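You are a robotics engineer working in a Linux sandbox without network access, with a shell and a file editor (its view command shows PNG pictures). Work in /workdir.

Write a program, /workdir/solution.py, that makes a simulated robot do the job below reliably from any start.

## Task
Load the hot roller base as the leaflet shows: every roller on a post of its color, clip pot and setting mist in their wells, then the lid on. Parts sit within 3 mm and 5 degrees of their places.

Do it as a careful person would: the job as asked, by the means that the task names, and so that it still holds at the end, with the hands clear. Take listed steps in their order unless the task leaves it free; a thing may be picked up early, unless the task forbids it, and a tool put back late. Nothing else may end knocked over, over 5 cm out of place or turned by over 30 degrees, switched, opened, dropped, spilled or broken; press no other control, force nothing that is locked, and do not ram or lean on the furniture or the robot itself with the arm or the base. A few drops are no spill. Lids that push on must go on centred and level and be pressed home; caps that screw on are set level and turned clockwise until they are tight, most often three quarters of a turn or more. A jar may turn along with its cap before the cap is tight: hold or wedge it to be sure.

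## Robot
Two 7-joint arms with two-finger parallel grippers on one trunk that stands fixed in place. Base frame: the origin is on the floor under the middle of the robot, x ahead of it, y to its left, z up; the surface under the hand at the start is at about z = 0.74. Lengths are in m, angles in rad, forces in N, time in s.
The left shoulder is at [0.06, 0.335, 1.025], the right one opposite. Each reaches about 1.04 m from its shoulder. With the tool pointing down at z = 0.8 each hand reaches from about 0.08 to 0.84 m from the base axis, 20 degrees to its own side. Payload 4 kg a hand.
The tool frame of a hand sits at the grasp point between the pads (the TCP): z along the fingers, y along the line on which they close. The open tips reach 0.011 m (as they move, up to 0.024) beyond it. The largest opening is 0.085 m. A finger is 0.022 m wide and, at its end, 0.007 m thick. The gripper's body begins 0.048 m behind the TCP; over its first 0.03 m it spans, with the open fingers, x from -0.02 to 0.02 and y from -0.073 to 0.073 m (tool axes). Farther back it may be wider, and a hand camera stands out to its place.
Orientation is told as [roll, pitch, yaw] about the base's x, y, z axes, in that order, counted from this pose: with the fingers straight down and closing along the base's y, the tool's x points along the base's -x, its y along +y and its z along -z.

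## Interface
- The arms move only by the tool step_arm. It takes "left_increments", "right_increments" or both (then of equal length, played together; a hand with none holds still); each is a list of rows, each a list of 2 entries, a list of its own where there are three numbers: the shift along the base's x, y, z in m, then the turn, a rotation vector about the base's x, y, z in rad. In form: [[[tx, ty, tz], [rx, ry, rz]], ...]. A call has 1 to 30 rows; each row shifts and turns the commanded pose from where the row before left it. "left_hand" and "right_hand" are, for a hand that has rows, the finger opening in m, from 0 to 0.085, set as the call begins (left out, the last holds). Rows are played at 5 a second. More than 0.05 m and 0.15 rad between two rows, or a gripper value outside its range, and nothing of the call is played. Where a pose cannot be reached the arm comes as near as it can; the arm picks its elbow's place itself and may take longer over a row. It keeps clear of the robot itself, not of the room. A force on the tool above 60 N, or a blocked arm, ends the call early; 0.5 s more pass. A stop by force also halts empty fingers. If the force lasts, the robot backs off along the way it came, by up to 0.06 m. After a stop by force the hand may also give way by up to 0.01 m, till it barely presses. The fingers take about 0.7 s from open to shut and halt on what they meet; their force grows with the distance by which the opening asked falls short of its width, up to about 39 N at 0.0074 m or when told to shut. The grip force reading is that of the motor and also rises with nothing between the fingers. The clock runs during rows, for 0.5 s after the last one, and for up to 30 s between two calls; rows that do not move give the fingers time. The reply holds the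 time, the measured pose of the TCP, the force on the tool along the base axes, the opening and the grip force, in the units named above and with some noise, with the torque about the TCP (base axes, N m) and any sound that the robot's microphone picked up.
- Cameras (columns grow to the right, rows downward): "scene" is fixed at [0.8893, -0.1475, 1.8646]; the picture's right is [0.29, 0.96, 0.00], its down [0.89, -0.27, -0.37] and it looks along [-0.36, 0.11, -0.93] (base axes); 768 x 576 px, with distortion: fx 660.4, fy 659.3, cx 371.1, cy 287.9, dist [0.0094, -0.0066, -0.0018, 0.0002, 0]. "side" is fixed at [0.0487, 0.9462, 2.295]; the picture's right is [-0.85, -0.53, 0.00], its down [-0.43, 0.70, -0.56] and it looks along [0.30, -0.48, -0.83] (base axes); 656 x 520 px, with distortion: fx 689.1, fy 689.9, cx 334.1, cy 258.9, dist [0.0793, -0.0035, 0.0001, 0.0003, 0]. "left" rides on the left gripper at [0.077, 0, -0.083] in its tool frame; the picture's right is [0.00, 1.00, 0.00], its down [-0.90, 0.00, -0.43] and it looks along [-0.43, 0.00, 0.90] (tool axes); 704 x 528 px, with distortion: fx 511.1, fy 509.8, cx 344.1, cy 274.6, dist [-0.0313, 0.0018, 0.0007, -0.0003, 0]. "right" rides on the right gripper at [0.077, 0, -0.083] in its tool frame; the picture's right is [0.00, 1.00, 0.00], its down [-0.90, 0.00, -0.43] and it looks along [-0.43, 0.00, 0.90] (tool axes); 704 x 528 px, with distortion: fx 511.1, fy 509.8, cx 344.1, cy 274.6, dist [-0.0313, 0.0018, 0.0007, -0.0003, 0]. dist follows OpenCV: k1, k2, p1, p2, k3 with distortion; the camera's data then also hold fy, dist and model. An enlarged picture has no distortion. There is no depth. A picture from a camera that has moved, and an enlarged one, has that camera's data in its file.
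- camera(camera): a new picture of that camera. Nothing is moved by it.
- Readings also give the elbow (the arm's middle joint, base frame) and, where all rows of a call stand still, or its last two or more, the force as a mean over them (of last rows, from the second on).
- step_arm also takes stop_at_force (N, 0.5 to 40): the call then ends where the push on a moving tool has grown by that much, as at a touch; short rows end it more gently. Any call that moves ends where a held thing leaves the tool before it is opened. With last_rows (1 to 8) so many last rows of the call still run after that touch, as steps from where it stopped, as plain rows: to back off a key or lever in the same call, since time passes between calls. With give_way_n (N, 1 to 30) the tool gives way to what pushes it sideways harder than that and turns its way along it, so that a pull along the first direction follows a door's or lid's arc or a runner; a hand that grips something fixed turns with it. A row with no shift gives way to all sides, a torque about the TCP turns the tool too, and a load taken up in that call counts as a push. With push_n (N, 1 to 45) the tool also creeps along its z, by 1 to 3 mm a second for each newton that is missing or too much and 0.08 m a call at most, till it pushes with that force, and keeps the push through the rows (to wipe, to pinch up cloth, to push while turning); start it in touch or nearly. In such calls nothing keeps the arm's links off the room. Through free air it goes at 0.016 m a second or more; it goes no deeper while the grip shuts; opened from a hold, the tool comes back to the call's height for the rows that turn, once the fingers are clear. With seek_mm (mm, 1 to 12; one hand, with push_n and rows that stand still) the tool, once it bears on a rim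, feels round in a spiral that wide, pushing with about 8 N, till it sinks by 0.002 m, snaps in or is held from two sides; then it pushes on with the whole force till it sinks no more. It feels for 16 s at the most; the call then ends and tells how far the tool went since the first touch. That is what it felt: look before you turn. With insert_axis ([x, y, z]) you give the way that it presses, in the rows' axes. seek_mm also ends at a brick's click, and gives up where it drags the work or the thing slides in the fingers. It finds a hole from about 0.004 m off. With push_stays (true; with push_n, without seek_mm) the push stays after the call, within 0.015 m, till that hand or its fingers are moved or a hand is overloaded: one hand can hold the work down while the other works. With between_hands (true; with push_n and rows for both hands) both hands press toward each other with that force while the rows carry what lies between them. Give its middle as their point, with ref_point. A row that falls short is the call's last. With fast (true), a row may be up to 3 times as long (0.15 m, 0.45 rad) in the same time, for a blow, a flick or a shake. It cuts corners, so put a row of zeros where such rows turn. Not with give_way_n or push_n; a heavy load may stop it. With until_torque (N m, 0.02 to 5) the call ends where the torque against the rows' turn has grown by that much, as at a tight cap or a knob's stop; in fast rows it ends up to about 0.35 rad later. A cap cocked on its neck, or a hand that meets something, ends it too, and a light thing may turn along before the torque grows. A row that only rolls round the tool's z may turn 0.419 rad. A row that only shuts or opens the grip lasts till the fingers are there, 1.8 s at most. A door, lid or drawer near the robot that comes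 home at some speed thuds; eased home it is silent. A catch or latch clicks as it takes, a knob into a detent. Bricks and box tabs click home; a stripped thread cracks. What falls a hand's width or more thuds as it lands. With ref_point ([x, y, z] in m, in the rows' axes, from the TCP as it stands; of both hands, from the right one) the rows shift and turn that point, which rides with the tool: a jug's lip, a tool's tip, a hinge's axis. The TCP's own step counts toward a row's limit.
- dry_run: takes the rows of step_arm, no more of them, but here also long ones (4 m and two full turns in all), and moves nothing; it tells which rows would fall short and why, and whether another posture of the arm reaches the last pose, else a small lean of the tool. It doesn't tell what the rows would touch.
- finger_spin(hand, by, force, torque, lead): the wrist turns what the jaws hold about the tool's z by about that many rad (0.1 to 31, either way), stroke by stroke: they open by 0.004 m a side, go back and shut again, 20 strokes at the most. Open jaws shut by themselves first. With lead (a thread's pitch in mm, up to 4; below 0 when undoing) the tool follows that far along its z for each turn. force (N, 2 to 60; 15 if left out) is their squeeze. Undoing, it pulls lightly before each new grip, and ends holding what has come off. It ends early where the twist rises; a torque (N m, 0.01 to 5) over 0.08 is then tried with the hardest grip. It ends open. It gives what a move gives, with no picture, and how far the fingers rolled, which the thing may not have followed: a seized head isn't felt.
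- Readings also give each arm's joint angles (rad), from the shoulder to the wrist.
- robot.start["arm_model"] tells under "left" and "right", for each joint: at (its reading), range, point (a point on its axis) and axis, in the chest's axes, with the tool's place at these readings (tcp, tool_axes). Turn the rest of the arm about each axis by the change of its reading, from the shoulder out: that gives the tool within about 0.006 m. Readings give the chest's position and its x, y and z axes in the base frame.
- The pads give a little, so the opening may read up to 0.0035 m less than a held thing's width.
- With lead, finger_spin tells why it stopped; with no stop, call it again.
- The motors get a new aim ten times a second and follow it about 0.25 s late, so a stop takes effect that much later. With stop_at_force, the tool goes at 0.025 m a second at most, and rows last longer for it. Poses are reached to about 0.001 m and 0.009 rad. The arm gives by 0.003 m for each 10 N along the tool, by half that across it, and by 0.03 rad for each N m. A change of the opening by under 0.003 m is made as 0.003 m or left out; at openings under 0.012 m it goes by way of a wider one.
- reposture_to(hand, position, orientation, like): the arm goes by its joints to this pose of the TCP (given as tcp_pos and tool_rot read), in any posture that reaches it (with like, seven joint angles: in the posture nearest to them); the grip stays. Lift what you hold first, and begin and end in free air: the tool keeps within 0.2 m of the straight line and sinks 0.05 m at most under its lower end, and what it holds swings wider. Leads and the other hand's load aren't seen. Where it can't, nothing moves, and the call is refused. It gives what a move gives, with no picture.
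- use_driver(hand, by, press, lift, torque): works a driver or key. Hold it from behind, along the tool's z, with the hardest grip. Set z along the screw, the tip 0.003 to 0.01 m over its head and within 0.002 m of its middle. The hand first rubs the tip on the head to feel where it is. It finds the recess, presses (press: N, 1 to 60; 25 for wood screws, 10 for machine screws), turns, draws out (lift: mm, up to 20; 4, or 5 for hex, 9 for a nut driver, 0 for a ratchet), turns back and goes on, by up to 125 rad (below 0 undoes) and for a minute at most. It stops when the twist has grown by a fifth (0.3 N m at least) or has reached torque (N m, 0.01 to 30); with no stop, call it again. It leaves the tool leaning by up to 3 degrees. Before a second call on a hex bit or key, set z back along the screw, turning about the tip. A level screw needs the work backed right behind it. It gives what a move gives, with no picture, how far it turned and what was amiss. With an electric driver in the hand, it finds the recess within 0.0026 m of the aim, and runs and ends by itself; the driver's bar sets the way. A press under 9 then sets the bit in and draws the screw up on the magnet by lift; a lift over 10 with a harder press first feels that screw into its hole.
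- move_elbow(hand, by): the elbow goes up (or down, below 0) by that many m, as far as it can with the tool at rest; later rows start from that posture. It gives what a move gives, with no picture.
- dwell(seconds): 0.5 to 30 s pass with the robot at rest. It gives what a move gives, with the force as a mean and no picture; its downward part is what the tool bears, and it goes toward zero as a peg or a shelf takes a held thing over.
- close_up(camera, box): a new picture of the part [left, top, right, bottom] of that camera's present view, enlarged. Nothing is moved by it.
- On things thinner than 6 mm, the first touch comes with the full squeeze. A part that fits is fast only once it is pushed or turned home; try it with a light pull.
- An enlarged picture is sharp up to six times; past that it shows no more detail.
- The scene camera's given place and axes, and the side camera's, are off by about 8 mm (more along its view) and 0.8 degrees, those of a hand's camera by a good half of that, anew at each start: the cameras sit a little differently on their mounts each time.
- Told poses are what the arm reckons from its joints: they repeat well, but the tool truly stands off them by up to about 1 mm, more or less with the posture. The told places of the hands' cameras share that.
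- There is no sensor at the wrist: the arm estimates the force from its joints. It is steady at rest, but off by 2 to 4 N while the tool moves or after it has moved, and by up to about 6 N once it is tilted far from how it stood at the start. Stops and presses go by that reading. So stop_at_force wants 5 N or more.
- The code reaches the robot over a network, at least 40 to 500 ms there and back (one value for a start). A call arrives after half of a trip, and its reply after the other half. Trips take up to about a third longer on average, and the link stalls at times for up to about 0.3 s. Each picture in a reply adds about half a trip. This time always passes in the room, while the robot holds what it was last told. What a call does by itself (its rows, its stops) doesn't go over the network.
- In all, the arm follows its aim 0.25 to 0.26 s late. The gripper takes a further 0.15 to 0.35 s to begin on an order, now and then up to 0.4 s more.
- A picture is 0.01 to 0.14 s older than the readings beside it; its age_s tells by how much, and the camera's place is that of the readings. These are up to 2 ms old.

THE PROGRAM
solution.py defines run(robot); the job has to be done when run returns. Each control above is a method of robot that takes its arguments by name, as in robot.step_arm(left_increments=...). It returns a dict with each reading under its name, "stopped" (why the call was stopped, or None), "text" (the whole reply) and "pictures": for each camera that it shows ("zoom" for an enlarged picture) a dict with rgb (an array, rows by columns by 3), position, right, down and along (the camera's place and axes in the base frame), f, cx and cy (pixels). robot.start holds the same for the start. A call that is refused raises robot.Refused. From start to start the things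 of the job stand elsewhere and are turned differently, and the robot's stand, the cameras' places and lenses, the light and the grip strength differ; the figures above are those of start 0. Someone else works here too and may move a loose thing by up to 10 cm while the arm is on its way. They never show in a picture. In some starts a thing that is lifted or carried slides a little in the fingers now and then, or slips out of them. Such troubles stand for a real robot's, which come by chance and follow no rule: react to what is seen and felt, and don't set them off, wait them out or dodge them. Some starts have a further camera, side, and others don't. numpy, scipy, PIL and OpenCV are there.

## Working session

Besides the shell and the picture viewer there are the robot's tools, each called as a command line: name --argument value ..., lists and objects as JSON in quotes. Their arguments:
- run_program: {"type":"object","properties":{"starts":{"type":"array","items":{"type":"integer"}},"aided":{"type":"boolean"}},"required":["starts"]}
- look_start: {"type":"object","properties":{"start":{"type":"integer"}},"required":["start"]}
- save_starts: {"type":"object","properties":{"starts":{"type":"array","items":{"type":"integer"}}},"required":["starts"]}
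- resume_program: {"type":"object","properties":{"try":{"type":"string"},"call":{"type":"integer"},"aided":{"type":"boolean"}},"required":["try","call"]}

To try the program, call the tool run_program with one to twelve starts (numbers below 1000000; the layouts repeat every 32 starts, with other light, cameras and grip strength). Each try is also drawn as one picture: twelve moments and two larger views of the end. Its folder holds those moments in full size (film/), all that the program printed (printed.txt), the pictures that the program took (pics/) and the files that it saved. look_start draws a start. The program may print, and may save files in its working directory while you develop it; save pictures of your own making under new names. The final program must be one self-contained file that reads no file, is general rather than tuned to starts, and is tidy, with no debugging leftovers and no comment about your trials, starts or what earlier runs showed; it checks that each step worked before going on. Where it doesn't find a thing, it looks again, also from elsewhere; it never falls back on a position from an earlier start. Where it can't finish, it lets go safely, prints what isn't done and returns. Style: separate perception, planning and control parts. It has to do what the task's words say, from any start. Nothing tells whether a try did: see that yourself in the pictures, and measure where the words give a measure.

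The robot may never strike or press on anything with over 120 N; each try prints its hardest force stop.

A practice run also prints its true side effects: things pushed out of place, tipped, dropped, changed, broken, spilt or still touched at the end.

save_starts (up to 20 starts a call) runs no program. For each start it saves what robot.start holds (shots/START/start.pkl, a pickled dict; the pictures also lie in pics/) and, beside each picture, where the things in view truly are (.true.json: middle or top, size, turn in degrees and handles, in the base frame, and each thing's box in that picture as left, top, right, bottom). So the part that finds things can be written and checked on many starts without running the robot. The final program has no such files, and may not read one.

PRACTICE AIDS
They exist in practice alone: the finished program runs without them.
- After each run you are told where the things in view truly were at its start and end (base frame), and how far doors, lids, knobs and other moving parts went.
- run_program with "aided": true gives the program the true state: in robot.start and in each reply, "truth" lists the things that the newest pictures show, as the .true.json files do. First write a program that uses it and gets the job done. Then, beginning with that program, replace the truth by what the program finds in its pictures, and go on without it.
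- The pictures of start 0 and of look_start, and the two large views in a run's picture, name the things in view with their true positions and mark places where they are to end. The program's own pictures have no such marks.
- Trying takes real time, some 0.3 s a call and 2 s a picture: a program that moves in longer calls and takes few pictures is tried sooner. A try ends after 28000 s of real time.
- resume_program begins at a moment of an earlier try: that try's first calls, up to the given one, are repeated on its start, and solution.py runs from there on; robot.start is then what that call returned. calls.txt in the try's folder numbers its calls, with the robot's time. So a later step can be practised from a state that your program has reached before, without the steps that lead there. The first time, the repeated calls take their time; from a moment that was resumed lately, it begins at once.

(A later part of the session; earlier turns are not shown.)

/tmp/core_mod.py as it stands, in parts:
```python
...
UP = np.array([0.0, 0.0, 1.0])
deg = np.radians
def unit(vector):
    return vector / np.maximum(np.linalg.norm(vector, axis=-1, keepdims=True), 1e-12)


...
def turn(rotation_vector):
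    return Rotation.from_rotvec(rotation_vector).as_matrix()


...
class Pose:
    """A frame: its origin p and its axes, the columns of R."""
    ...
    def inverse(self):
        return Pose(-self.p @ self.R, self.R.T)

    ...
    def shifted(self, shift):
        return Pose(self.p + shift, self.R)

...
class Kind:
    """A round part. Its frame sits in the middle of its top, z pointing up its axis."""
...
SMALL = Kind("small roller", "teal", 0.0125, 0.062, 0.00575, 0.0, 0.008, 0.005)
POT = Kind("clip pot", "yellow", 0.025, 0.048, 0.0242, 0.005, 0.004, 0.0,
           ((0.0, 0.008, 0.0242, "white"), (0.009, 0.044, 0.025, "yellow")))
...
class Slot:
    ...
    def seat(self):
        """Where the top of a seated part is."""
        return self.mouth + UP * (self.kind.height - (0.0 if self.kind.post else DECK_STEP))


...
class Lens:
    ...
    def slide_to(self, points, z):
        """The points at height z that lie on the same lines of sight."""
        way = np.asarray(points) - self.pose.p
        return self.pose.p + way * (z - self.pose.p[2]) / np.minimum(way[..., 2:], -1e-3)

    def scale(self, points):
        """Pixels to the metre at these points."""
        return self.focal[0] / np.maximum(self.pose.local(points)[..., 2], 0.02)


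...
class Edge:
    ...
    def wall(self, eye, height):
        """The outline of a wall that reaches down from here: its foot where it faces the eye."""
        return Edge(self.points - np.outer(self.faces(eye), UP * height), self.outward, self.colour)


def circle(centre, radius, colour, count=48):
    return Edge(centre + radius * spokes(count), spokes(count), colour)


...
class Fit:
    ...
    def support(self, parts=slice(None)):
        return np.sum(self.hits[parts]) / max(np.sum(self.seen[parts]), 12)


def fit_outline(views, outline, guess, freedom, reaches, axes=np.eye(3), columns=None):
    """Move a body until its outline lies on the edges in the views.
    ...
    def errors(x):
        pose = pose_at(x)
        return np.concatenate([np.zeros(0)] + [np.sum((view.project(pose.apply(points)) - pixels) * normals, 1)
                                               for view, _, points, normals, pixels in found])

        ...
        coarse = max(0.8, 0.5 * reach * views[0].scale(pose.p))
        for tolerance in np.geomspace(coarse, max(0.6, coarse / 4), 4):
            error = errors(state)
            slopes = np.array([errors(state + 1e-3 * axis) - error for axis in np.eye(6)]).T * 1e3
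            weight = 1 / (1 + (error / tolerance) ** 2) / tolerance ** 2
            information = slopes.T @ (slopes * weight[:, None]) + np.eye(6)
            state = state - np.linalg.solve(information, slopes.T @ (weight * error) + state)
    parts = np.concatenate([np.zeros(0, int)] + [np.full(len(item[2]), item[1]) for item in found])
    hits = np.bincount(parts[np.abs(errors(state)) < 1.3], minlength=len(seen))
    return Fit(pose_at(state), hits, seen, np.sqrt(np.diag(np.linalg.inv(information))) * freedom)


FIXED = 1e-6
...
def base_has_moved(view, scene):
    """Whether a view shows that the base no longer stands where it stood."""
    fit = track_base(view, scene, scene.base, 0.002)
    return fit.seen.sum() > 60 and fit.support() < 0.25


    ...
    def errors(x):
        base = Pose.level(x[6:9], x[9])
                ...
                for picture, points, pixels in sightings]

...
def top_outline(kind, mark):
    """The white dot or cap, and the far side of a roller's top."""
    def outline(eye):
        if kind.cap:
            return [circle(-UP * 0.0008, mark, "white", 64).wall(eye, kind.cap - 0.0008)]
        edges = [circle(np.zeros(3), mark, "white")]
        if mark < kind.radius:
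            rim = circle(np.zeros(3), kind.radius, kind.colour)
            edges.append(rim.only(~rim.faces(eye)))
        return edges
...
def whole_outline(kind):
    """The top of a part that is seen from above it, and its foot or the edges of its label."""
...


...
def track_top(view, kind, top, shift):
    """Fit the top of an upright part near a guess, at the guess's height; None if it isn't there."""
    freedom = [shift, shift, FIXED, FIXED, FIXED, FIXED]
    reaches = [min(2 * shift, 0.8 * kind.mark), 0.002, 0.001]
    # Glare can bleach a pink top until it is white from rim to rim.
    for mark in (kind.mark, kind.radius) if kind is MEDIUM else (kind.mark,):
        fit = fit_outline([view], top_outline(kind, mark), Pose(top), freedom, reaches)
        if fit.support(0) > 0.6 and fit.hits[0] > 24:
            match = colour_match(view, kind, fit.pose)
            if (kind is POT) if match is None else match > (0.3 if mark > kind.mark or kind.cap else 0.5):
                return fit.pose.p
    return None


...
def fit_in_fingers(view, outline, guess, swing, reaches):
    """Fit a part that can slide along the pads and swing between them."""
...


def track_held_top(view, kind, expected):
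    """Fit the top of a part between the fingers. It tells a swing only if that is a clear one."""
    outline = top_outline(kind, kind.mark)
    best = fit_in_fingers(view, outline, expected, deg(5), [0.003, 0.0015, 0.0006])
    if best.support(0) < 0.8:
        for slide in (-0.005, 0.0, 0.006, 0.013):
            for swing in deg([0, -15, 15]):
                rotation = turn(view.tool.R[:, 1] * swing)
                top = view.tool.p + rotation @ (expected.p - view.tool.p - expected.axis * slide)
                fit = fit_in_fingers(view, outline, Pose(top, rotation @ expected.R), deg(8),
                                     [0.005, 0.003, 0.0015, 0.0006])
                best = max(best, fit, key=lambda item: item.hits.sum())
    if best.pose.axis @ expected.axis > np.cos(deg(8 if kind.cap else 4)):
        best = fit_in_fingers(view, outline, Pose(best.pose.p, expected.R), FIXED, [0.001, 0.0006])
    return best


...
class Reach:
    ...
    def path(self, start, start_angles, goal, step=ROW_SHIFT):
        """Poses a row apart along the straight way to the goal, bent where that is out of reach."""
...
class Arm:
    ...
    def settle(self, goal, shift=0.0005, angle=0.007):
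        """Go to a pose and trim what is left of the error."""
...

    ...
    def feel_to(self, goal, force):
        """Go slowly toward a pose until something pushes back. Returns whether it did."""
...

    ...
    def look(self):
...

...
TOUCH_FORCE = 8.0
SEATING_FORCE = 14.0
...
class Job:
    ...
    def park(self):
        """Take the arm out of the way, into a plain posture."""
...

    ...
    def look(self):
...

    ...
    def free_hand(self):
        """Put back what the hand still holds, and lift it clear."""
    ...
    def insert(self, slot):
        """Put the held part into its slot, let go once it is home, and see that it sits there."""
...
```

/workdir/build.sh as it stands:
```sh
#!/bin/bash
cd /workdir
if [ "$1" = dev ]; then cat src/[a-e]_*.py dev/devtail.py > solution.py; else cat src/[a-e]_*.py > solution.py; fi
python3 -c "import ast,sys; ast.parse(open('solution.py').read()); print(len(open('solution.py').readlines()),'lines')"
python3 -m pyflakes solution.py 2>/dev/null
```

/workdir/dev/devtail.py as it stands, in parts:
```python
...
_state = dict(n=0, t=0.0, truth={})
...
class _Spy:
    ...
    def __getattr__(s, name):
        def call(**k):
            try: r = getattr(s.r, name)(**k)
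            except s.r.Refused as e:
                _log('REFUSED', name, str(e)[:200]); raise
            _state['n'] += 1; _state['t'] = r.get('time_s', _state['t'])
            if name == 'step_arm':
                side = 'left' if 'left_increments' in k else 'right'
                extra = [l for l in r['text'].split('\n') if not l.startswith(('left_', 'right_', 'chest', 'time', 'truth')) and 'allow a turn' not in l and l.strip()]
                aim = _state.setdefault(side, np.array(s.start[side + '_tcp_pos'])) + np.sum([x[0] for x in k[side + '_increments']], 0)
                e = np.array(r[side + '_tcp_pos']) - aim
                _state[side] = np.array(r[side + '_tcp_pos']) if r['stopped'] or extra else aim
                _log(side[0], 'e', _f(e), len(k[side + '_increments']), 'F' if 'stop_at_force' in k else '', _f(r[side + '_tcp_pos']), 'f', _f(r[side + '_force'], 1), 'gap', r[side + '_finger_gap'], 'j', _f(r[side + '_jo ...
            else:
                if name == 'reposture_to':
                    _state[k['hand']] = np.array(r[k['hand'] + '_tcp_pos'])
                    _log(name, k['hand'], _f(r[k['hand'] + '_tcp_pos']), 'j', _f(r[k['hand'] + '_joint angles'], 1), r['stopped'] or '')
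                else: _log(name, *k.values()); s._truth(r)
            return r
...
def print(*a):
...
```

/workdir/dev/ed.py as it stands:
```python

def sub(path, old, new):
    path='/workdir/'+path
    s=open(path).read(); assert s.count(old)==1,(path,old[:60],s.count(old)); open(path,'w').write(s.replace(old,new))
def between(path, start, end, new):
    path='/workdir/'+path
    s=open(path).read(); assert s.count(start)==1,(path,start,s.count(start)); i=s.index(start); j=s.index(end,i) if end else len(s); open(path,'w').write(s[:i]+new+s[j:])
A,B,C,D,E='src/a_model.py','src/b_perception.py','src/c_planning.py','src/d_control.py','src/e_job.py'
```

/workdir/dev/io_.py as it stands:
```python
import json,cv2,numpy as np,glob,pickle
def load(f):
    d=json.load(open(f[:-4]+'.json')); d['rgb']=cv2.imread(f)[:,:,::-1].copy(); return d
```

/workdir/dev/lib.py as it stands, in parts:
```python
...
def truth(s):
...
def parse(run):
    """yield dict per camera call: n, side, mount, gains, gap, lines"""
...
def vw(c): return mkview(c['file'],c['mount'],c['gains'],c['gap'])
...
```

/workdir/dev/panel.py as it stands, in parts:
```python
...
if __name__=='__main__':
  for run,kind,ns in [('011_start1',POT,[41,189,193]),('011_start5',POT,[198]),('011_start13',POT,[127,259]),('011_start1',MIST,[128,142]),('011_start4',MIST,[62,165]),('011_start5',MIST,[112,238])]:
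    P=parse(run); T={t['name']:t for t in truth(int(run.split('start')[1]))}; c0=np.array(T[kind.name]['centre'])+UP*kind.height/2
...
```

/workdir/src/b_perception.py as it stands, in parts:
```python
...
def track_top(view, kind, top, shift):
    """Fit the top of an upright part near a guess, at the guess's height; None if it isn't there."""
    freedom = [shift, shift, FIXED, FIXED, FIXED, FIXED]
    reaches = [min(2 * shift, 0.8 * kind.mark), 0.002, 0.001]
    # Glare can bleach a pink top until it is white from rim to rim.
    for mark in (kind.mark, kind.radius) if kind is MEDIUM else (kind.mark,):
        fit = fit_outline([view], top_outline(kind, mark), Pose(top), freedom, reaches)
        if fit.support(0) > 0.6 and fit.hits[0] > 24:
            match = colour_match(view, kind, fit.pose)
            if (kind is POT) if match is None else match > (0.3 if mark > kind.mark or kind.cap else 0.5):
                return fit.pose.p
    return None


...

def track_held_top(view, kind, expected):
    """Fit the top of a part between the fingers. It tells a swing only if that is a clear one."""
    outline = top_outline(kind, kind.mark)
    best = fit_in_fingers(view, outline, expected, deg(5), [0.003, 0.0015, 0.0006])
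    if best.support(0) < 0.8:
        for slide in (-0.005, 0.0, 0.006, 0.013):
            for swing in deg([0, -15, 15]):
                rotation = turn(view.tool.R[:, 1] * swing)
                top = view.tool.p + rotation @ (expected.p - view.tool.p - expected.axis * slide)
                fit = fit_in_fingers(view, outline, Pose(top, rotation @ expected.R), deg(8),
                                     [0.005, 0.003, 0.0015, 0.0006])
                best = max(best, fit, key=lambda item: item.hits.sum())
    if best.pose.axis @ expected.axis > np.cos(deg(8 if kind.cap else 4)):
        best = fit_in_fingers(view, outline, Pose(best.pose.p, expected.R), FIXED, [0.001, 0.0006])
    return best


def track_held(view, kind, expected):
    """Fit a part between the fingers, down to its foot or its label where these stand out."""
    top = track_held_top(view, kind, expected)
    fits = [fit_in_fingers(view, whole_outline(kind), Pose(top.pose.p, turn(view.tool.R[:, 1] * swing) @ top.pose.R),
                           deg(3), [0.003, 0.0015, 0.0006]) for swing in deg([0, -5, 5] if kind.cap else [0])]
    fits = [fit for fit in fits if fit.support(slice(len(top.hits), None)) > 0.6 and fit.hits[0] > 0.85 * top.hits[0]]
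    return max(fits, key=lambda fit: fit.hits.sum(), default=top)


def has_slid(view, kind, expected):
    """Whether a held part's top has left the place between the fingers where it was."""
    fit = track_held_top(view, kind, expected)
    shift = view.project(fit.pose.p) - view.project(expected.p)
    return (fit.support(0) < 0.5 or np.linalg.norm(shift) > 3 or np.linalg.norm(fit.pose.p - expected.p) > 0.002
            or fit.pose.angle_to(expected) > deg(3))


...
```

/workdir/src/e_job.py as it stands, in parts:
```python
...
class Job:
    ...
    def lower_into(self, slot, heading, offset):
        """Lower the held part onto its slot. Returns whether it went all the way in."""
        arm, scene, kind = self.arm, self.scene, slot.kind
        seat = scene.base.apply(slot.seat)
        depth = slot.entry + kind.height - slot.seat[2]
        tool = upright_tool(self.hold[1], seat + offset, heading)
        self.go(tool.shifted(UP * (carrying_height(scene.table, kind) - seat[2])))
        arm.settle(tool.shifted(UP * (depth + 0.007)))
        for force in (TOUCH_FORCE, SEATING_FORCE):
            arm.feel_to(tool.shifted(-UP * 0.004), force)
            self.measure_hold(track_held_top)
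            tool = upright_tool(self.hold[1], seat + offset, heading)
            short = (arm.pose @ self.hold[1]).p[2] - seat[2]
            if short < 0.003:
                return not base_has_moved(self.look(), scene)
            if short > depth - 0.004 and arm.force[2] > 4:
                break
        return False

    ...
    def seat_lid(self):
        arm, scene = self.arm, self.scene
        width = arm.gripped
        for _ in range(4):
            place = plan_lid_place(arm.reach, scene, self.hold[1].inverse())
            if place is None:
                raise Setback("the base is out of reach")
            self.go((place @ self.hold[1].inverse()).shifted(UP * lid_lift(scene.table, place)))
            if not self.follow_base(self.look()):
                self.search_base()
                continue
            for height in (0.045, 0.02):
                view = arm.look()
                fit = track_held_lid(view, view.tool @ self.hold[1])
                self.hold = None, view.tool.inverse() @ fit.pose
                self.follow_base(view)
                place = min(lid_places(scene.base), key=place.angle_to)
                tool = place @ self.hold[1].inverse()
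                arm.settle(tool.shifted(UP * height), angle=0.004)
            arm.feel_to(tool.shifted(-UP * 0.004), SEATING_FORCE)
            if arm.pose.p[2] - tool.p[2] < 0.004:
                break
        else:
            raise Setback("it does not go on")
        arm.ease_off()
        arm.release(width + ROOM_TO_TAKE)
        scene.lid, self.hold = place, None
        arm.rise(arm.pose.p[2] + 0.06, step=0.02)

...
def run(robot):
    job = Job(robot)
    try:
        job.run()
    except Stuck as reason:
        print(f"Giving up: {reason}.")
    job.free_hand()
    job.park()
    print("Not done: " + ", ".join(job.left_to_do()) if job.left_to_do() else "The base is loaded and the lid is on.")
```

View /workdir/dev/t.png

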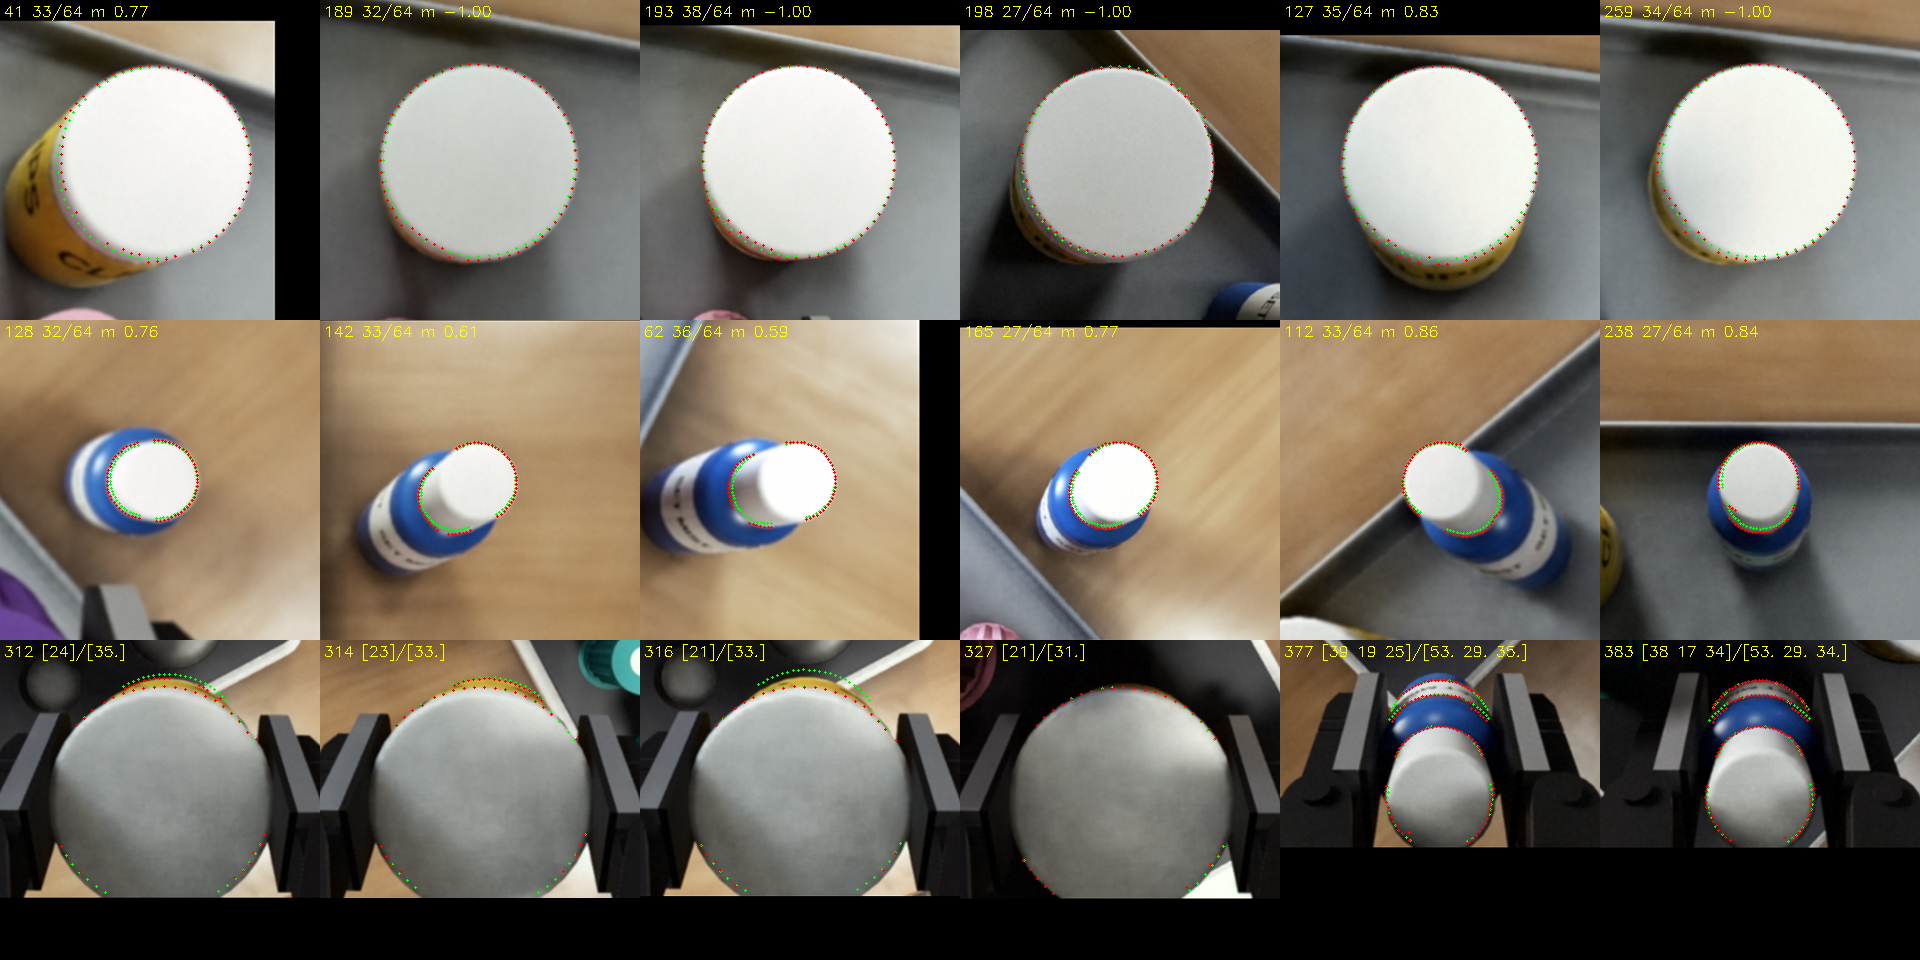

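```bash
cd /workdir && python3 - <<'EOF'
import sys; sys.path.insert(0,'dev')
from ed import *
between(A,'POT = Kind(','KINDS = ','''POT = Kind("clip pot", "yellow", 0.025, 0.048, 0.025, 0.007, 0.004, 0.0,
           ((0.0, 0.007, 0.025, "white"), (0.009, 0.044, 0.025, "yellow")))
MIST = Kind("setting mist", "blue", 0.015, 0.072, 0.010, 0.017, 0.020, 0.0,
            ((0.0, 0.017, 0.010, "white"), (0.018, 0.0255, 0.0147, "blue"),
             (0.0255, 0.047, 0.015, "white"), (0.047, 0.071, 0.0147, "blue")))
CAP_ROUNDING = 0.002
''')
sub(B,'''            return [circle(-UP * 0.0008, mark, "white", 64).wall(eye, kind.cap - 0.0008)]
''','''            rim = circle(-UP * CAP_ROUNDING, mark - CAP_ROUNDING, "white", 64)
            slope = np.maximum(np.sum((rim.points - eye) * rim.outward, 1), 0) / max(eye[2], 0.01)
            rim.points = rim.points + CAP_ROUNDING * unit(rim.outward + np.outer(slope, UP))
            return [rim.wall(eye, kind.cap - CAP_ROUNDING)]
''')
sub(B,'''    freedom = [shift, shift, FIXED, FIXED, FIXED, FIXED]
    reaches = [min(2''','''    freedom = [shift, shift, 0.002, FIXED, FIXED, FIXED]
    reaches = [min(2''')
sub(B,'''                return fit.pose.p
    return None''','''                return view.slide_to(fit.pose.p, top[2])
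    return None''')
sub(B,'''    if best.support(0) < 0.8:
        for slide''','''    if best.support(0) < 0.6:
        for slide''')
sub(B,'''    hits = np.bincount(parts[np.abs(errors(state)) < 1.3], minlength=len(seen))
''','''    near = np.abs(errors(state)) < max(1.3, 0.00045 * views[0].scale(guess.p))
    hits = np.bincount(parts[near], minlength=len(seen))
''')
EOF
cat > dev/h6.py <<'EOF'
import sys; sys.path.insert(0,'/workdir/dev')
from lib import *
import core_mod, dataclasses
cases={MIST:[('011_start1',353,.907),('011_start13',342,.910),('011_start4',351,.909),('011_start5',375,.906)],POT:[('011_start1',331,.897),('011_start13',310,.898),('011_start4',328,.897),('011_start5',313,.898)]}
P={r:parse(r) for r in ['011_start1','011_start13','011_start4','011_start5']}
far={POT:[('011_start1',[41,189,193]),('011_start5',[198]),('011_start13',[127,259])],MIST:[('011_start1',[128,142]),('011_start4',[62,165]),('011_start5',[112,238])]}
for kind,cs in cases.items():
    vs=[(vw(P[r][n]),z) for r,n,z in cs]
    fs=[(vw(P[r][n]),np.array([t for t in truth(int(r.split('start')[1])) if t['name']==kind.name][0]['centre'])+UP*kind.height/2) for r,ns in far[kind] for n in ns]
    for b in (0.001,0.002):
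      core_mod.CAP_ROUNDING=b
      for r in ([0.0098,0.010] if kind is MIST else [0.024,0.0244,0.0248]):
        for cap in ([0.016,0.017,0.018] if kind is MIST else [0.003,0.006,0.009]):
            k=dataclasses.replace(kind,mark=r,cap=cap)
            o=[fit_in_fingers(v,top_outline(k,r),Pose(v.tool.p+UP*kind.grip),FIXED,[0.003,0.0015,0.0006]) for v,z in vs]
            g=[fit_outline([v],top_outline(k,r),Pose(c0),[.003,.003,0.002,FIXED,FIXED,FIXED],[0.006,0.002,0.001]) for v,c0 in fs]
            print(kind.name[-4:],b,r,cap,'sup %.2f'%np.mean([f.support() for f in o]),'dz %.1f'%np.mean([(f.pose.p[2]-z-kind.height/2)*1000 for f,(v,z) in zip(o,vs)]),'far',[int(f.hits[0]) for f in g],'dz %.1f'%np.mean([(f.pose.p[2]-c0[2])*1000 for f,(v,c0) in zip(g,fs)]))
EOF
python3 dev/h6.py
```

```text
mist 0.001 0.0098 0.016 sup 0.93 dz -1.2 far [64, 61, 59, 64, 63, 64] dz 4.8
mist 0.001 0.0098 0.017 sup 0.91 dz -1.9 far [64, 62, 59, 64, 63, 64] dz 3.4
mist 0.001 0.0098 0.018 sup 0.91 dz -2.6 far [64, 62, 59, 64, 61, 64] dz 1.9
mist 0.001 0.01 0.016 sup 0.94 dz -2.8 far [64, 61, 59, 64, 63, 64] dz 2.0
mist 0.001 0.01 0.017 sup 0.92 dz -3.5 far [64, 62, 59, 64, 63, 64] dz 0.6
mist 0.001 0.01 0.018 sup 0.91 dz -4.2 far [64, 62, 59, 64, 61, 64] dz -0.7
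mist 0.002 0.0098 0.016 sup 0.94 dz 0.1 far [64, 61, 59, 64, 63, 64] dz 6.7
mist 0.002 0.0098 0.017 sup 0.94 dz -0.5 far [64, 61, 59, 64, 63, 64] dz 5.3
mist 0.002 0.0098 0.018 sup 0.90 dz -1.3 far [64, 62, 59, 64, 63, 64] dz 3.8
mist 0.002 0.01 0.016 sup 0.97 dz -1.4 far [64, 61, 59, 64, 63, 64] dz 3.9
mist 0.002 0.01 0.017 sup 0.90 dz -2.2 far [64, 61, 59, 64, 63, 64] dz 2.5
mist 0.002 0.01 0.018 sup 0.92 dz -2.8 far [64, 62, 59, 64, 62, 64] dz 1.1
 pot 0.001 0.024 0.003 sup 0.99 dz 0.4 far [47, 64, 56, 51, 63, 62] dz 4.5
 pot 0.001 0.024 0.006 sup 0.98 dz 0.2 far [64, 64, 58, 45, 64, 61] dz 3.8
 pot 0.001 0.024 0.009 sup 0.97 dz -0.0 far [58, 64, 57, 37, 64, 64] dz 3.0
 pot 0.001 0.0244 0.003 sup 0.99 dz -1.2 far [50, 64, 56, 53, 63, 61] dz 2.1
 pot 0.001 0.0244 0.006 sup 0.98 dz -1.4 far [64, 64, 57, 42, 64, 63] dz 1.4
 pot 0.001 0.0244 0.009 sup 0.98 dz -1.7 far [60, 64, 57, 38, 64, 64] dz 0.5
 pot 0.001 0.0248 0.003 sup 0.99 dz -2.9 far [53, 64, 56, 55, 63, 61] dz -0.3
 pot 0.001 0.0248 0.006 sup 0.98 dz -3.1 far [64, 64, 58, 41, 64, 62] dz -1.1
 pot 0.001 0.0248 0.009 sup 0.96 dz -3.4 far [62, 64, 57, 37, 64, 63] dz -2.0
 pot 0.002 0.024 0.003 sup 0.98 dz 1.3 far [43, 64, 55, 52, 62, 61] dz 5.2
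 pot 0.002 0.024 0.006 sup 0.99 dz 1.1 far [64, 64, 58, 46, 64, 62] dz 4.9
 pot 0.002 0.024 0.009 sup 0.96 dz 0.8 far [63, 64, 56, 39, 64, 64] dz 3.9
 pot 0.002 0.0244 0.003 sup 0.99 dz -0.4 far [45, 64, 55, 53, 62, 60] dz 3.0
 pot 0.002 0.0244 0.006 sup 0.98 dz -0.6 far [64, 64, 58, 46, 64, 60] dz 2.4
 pot 0.002 0.0244 0.009 sup 0.96 dz -0.8 far [64, 64, 57, 38, 64, 63] dz 1.5
 pot 0.002 0.0248 0.003 sup 0.99 dz -2.1 far [44, 64, 55, 55, 62, 60] dz 0.6
 pot 0.002 0.0248 0.006 sup 0.98 dz -2.3 far [63, 64, 57, 44, 64, 61] dz -0.1
 pot 0.002 0.0248 0.009 sup 0.96 dz -2.5 far [64, 64, 56, 39, 64, 64] dz -1.0
```

```bash
cd /workdir && python3 - <<'EOF'
import sys; sys.path.insert(0,'dev')
from ed import *
sub(A,'''0.025, 0.048, 0.025, 0.007, 0.004, 0.0,
           ((0.0, 0.007, 0.025, "white")''','''0.025, 0.048, 0.0245, 0.006, 0.004, 0.0,
           ((0.0, 0.007, 0.0245, "white")''')
sub(A,'0.072, 0.010, 0.017, 0.020','0.072, 0.0099, 0.0165, 0.020')
sub(B,'''        if fit.support(0) > 0.6 and fit.hits[0] > 24:
''','''        if fit.support(0) > 0.6 and fit.hits[0] > 24 and abs(fit.pose.p[2] - top[2]) < 0.01:
''')
EOF
python3 dev/h5.py | sed 's/start//g; s/true /t/g; s/whole /w/g' | tr '\n' '|' | sed 's/||*/|/g; s/  */ /g' | fold -w 200; echo; head -30 dev/t1.py
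```

```text
1 328 pot t0 top 1.3 w1.0 [52 17] [52 17]|1 331 pot t0 top 2.5 w1.0 [34 15] [34 18] | 1 333 pot t1 top 5.0 w0.4 [32 21] [34 21] | 1 338 pot t0 top 1.7 w0.0 [26] [30]|1 350 mist t0 top 3.4 w0.8 [62 34 
34] [64 34 34]|1 353 mist t0 top 3.2 w0.7 [62 31 33] [64 33 34] | 1 355 mist t4 top 0.6 w4.6 [64 31 34] [64 32 34] | 1 359 mist t9 top 5.0 w10.3 [57 28 38] [64 31 38] | 1 361 mist t15 top 4.3 w29.8 [4
2] [64] | | 011_1 clip pot ok 10 max 2.6 bad []| 011_1 setting mist ok 7 max 3.0 bad []|4 325 pot t0 top 1.3 w0.7 [46 16] [48 16] | 4 328 pot t0 top 0.1 w0.1 [29] [30]|4 330 pot t0 top 1.0 w0.9 [29 15
] [29 15]|4 336 pot t0 top 1.5 w0.9 [27 10] [29 15]|4 348 mist t0 top 0.7 w1.0 [61 33 33] [64 33 33]|4 351 mist t0 top 2.0 w1.1 [59 31 28] [64 31 33] | 4 353 mist t1 top 2.2 w0.8 [59 31 31] [64 31 33]
 | 4 357 mist t1 top 0.6 w0.8 [61 31 33] [64 31 33] | | 011_4 clip pot ok 5 max 1.1 bad []| 011_4 setting mist ok 6 max 1.8 bad []|5 310 pot t0 top 0.2 w0.9 [47 23] [48 23]|5 313 pot t0 top 0.4 w0.8 [
28 23] [28 23] | 5 315 pot t4 top 0.7 w3.6 [24 23] [28 23] | 5 321 pot t4 top 0.5 w3.4 [23 17] [26 21] | 5 323 pot t4 top 0.2 w3.4 [22 18] [26 21] | 5 326 pot t4 top 1.0 w3.4 [27 22] [28 22]|5 328 pot
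 t4 top 0.6 w3.9 [27 23] [28 23]|5 334 pot t4 top 0.6 w3.6 [22 18] [26 21]|5 336 pot t4 top 0.2 w3.7 [23 19] [26 21]|5 339 pot t5 top 0.4 w3.9 [25 23] [28 23] | 5 341 pot t5 top 0.8 w3.8 [25 23] [28 2
3] | 5 347 pot t5 top 0.3 w3.5 [24 18] [27 22] | 5 349 pot t5 top 0.7 w3.5 [24 18] [27 22] | 5 352 pot t5 top 1.1 w3.7 [28 22] [28 22]|5 354 pot t5 top 0.8 w4.1 [26 23] [28 23]|5 358 pot t5 top 0.1 w2
.8 [23 17] [27 21]|5 360 pot t4 top 0.1 w3.3 [23 18] [26 22]|5 372 mist t0 top 3.9 w0.7 [51 35 35] [51 35 35]|5 375 mist t0 top 3.7 w0.6 [53 29 31] [53 29 35] | 5 377 mist t4 top 0.6 w5.2 [51 25 27] [
53 30 35] | 5 383 mist t5 top 1.0 w5.7 [52 26 35] [53 30 35] | 5 385 mist t5 top 1.4 w5.9 [52 24 35] [53 29 35] | 5 388 mist t5 top 1.5 w6.0 [52 27 25] [53 29 35]|5 390 mist t5 top 1.1 w5.8 [52 25 27]
 [53 30 35]|5 395 mist t5 top 0.9 w5.5 [52 25 35] [53 29 35] | 5 397 mist t5 top 1.4 w6.0 [52 24 35] [53 29 35] | 5 400 mist t6 top 1.7 w6.4 [51 25 27] [53 29 35]| 011_5 clip pot ok 10 max 1.4 bad [21
7]| 011_5 setting mist ok 7 max 0.6 bad []|13 307 pot t0 top 2.3 w1.0 [52 19] [52 19] | 13 310 pot t0 top 3.1 w1.0 [32 19] [33 19]|13 312 pot t1 top 1.1 w1.2 [27 18] [34 19]|13 314 pot t1 top 1.1 w1.2
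 [24 19] [34 19]|13 316 pot t1 top 0.6 w1.3 [27 20] [34 20]|13 318 pot t1 top 0.1 w1.4 [25 20] [34 20]|13 320 pot t7 top 2.6 w0.0 [24] [34]|13 325 pot t9 top 0.4 w0.1 [29] [34] | 13 327 pot t3 top 2.2
 w0.2 [25] [31] | 13 339 mist t0 top 2.9 w1.0 [61 31 31] [64 35 35] | 13 342 mist t0 top 1.6 w1.2 [49 30 29] [64 32 35]|13 344 mist t0 top 1.9 w0.9 [52 24 21] [64 31 35]|13 349 mist t0 top 3.5 w0.6 [5
5 26 31] [62 31 35] | | 011_13 clip pot ok 9 max 2.3 bad []| 011_13 setting mist ok 4 max 1.8 bad []|
from lib import *
np.set_printoptions(suppress=True,precision=2,linewidth=200)
for run,s in [('004_start0',0)]+[(f'006_start{s}',s) for s in (3,6,8,11,13,14)]:
    fs=pics(run,'left')[:16 if s==0 else 8]; g=white_balance([load(f) for f in fs[:3]])
    T=truth(s); b=[t for t in T if 'base' in t['name']][0]
    vs=[];bs=[];o=[]
    for f in fs:
        v=mkview(f,gains=g); t0=time.time(); fit=find_base(v,Scene(),True)
        o.append('-' if fit is None else f"{fit.support():.2f}/{fit.support(0):.2f}/{np.linalg.norm(fit.pose.p[:2]-b['centre'][:2])*1000:.0f}")
        if fit and fit.hits.sum()>150: vs.append(v);bs.append(fit.pose)
    m,base,err=solve_mount(vs,bs)
    print(s,'gains',g,*o,f'{time.time()-t0:.2f}s'); print('   mount',m*1000,'base err',(base.p-[*b['centre'][:2],0.786])*1000,round(np.degrees(base.yaw)-b['yaw'],2),round(err,2))
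    np.save(f'/tmp/m{s}.npy',m)
    for f in fs:
        v=mkview(f,m,g); t0=time.time(); F=find_standing(v,base.p[2]-DECK_HEIGHT+0.002); dt=time.time()-t0
        o=[];used=set()
        for k,top in F:
            if np.all(np.abs(base.local(top)[:2])<BASE_HALF): o.append('onbase:'+k.name[:3]); continue
            c=[(np.linalg.norm(v.slide_to(top,t['foot_top_z'][1]+base.p[2]-0.786)[:2]-t['centre'][:2]),i) for i,t in enumerate(T) if t['name'].split()[0]==k.name.split()[0]]
            e,i=min(c); used.add(i); o.append(f'{e*1000:.0f}' if e<0.006 else f'FALSE:{k.name}{top}')
        miss=[t['name'][:5] for i,t in enumerate(T) if i not in used and 'base' not in t['name'] and 'lid' not in t['name'] and v.shows(np.array([*t['centre'][:2],t['foot_top_z'][1]])+0.012*spokes(8)).all()]
        print('     ',f[-12:-9],*o,'MISS' if miss else '',*miss)
    print(f'{dt:.2f}s')
```

```bash
cd /workdir && python3 - <<'EOF'
import sys; sys.path.insert(0,'dev')
from ed import *
sub(A,'(0.009, 0.044, 0.025, "yellow")','(0.009, 0.042, 0.025, "yellow")')
sub(A,'(0.0255, 0.047, 0.015, "white"), (0.047, 0.071','(0.0255, 0.048, 0.015, "white"), (0.048, 0.071')
between(B,'def track_held_top','def has_slid','''def track_held_top(view, kind, expected):
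    """Fit the top of a part between the fingers. Only a roller's dot tells a swing, and only a clear one."""
    outline = top_outline(kind, kind.mark)
    best = fit_in_fingers(view, outline, expected, deg(5), [0.003, 0.0015, 0.0006])
    if best.support(0) < 0.6:
        for slide in (-0.005, 0.0, 0.006, 0.013):
            for swing in deg([0, -15, 15]):
                rotation = turn(view.tool.R[:, 1] * swing)
                top = view.tool.p + rotation @ (expected.p - view.tool.p - expected.axis * slide)
                fit = fit_in_fingers(view, outline, Pose(top, rotation @ expected.R), deg(8),
                                     [0.005, 0.003, 0.0015, 0.0006])
                best = max(best, fit, key=lambda item: item.hits.sum())
    if kind.cap or best.pose.axis @ expected.axis > np.cos(deg(4)):
        fit = fit_in_fingers(view, outline, Pose(best.pose.p, expected.R), FIXED, [0.0015, 0.0006])
        return fit if fit.support(0) > 0.5 else best
    return best


def track_held(view, kind, expected):
    """Fit a part between the fingers, down to its foot or its label where these stand out."""
    top = track_held_top(view, kind, expected)
    fits = [fit_in_fingers(view, whole_outline(kind), Pose(top.pose.p, turn(view.tool.R[:, 1] * swing) @ top.pose.R),
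                           deg(3), [0.003, 0.0015, 0.0006]) for swing in deg([0, -5, 5, -11, 11] if kind.cap else [0])]
    fits = [fit for fit in fits if fit.support(slice(len(top.hits), None)) > 0.6 and fit.hits[0] > 0.8 * top.hits[0]]
    return max(fits, key=lambda fit: fit.hits.sum(), default=top)


''')
EOF
python3 dev/h5.py | grep -v "ok " | sed -E 's/start//g; s/true /t/g; s/top [0-9.]+ whole /w/g; s/\[[^]]*\]//g' | tr '\n' '|' | sed 's/||*/|/g; s/  */ /g' | fold -w 200
```

```text
1 328 pot t0 w1.0 |1 331 pot t0 w0.9 | 1 333 pot t1 w0.3 | 1 338 pot t0 w0.0 |1 350 mist t0 w0.6 |1 353 mist t0 w0.5 | 1 355 mist t4 w4.3 | 1 359 mist t9 w9.9 | 1 361 mist t15 w29.8 | |4 325 pot t0 w0
.6 | 4 328 pot t0 w0.1 |4 330 pot t0 w0.8 |4 336 pot t0 w0.8 |4 348 mist t0 w0.8 |4 351 mist t0 w0.9 | 4 353 mist t1 w0.6 | 4 357 mist t1 w0.5 | |5 310 pot t0 w0.7 |5 313 pot t0 w0.7 | 5 315 pot t4 w3
.7 | 5 321 pot t4 w3.5 | 5 323 pot t4 w3.5 | 5 326 pot t4 w3.6 |5 328 pot t4 w4.0 |5 334 pot t4 w3.7 |5 336 pot t4 w3.8 |5 339 pot t5 w4.0 | 5 341 pot t5 w4.0 | 5 347 pot t5 w3.5 | 5 349 pot t5 w3.8 |
 5 352 pot t5 w3.8 |5 354 pot t5 w4.2 |5 358 pot t5 w3.2 |5 360 pot t4 w3.4 |5 372 mist t0 w0.3 |5 375 mist t0 w0.3 | 5 377 mist t4 w5.0 | 5 383 mist t5 w5.5 | 5 385 mist t5 w5.7 | 5 388 mist t5 w5.7 
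|5 390 mist t5 w5.6 |5 395 mist t5 w5.4 | 5 397 mist t5 w5.9 | 5 400 mist t6 w6.1 |13 307 pot t0 w0.9 | 13 310 pot t0 w0.9 |13 312 pot t1 w1.1 |13 314 pot t1 w1.1 |13 316 pot t1 w1.2 |13 318 pot t1 w1
.2 |13 320 pot t7 w0.0 |13 325 pot t9 w0.2 | 13 327 pot t3 w0.2 | 13 339 mist t0 w0.7 | 13 342 mist t0 w0.9 |13 344 mist t0 w0.6 |13 349 mist t0 w0.4 | |
```

```bash
cd /workdir && python3 - <<'EOF'
import sys; sys.path.insert(0,'dev')
from ed import *
sub(B,'''    return max(fits, key=lambda fit: fit.hits.sum(), default=top)
''','''    best = max(fits, key=lambda fit: fit.hits.sum(), default=top)
    return best if best.pose.axis @ top.pose.axis < np.cos(deg(1.5)) else top
''')
sub(E,'''            short = (arm.pose @ self.hold[1]).p[2] - seat[2]
            if short < 0.003:
                return not base_has_moved(self.look(), scene)
            if short > depth - 0.004 and arm.force[2] > 4:
                break
''','''            miss = (arm.pose @ self.hold[1]).p - seat
            if np.linalg.norm(miss[:2]) > 0.0045 or miss[2] > depth - 0.004 and arm.force[2] > 4:
                break
            if miss[2] < 0.003:
                return not base_has_moved(self.look(), scene)
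''')
sub(E,'''                arm.settle(tool.shifted(UP * height), angle=0.004)
            arm.feel_to(tool.shifted(-UP * 0.004), SEATING_FORCE)
            if arm.pose.p[2] - tool.p[2] < 0.004:
                break
''','''                if arm.feel_to(tool.shifted(UP * height), TOUCH_FORCE) and arm.force[2] > 4:
                    break
                arm.settle(tool.shifted(UP * height), angle=0.004)
            else:
                arm.feel_to(tool.shifted(-UP * 0.004), SEATING_FORCE)
            if arm.pose.p[2] - tool.p[2] < 0.004:
                break
''')
sub(E,'''            self.hold = None, view.tool.inverse() @ fit.pose''','''            self.hold = None, view.tool.inverse() @ fit.pose''')
sub(E,'''    job.free_hand()
    job.park()
''','''    job.free_hand()
    try:
        job.park()
    except Setback as setback:
        print(f"Parking: {setback}.")
''')
sub('dev/devtail.py',"_state['t'] = r.get('time_s', _state['t'])","_state['t'] = r.get('time_s', _state['t'])")
EOF
./build.sh dev; grep -h -o " j ([^)]*)" runs/011_start*/log.txt | tr -d 'j()' | python3 -c "
import sys,numpy as np
a=np.array([l.split() for l in sys.stdin],float); print(a.min(0),a.max(0))"; grep -c reposture runs/011_start*/log.txt; grep -h base_has_moved runs/011*/log.txt | sed -E 's/.*(True|False).*hits ([0-9]+\/[0-9]+) .*/\2/' | tr '\n' ' '
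```

```text
1775 lines
[-1.1 -0.  -1.6  0.5 -3.  -1.4 -2.1] [1.7 1.2 1.5 2.4 1.2 1.6 3.1]
runs/011_start1/log.txt:5
runs/011_start13/log.txt:6
runs/011_start4/log.txt:5
runs/011_start5/log.txt:5
63/64 88/98 112/118 115/116 54/54 61/67 112/131 144/145 50/53 63/66 44/45 44/46 13/21 30/39 20/20 60/62 75/79 76/79 41/41 51/58 46/53 72/77 49/50 31/37 27/29 54/60 22/22 30/45 60/65 64/64 77/77 75/77 49/50 56/56 47/47 65/71 46/46 42/42 42/45 66/69 19/19 29/30 47/48 71/75 86/90 80/83 46/46 58/64 59/66 69/78 50/50 37/41 32/36 37/45 21/21 37/50 
```

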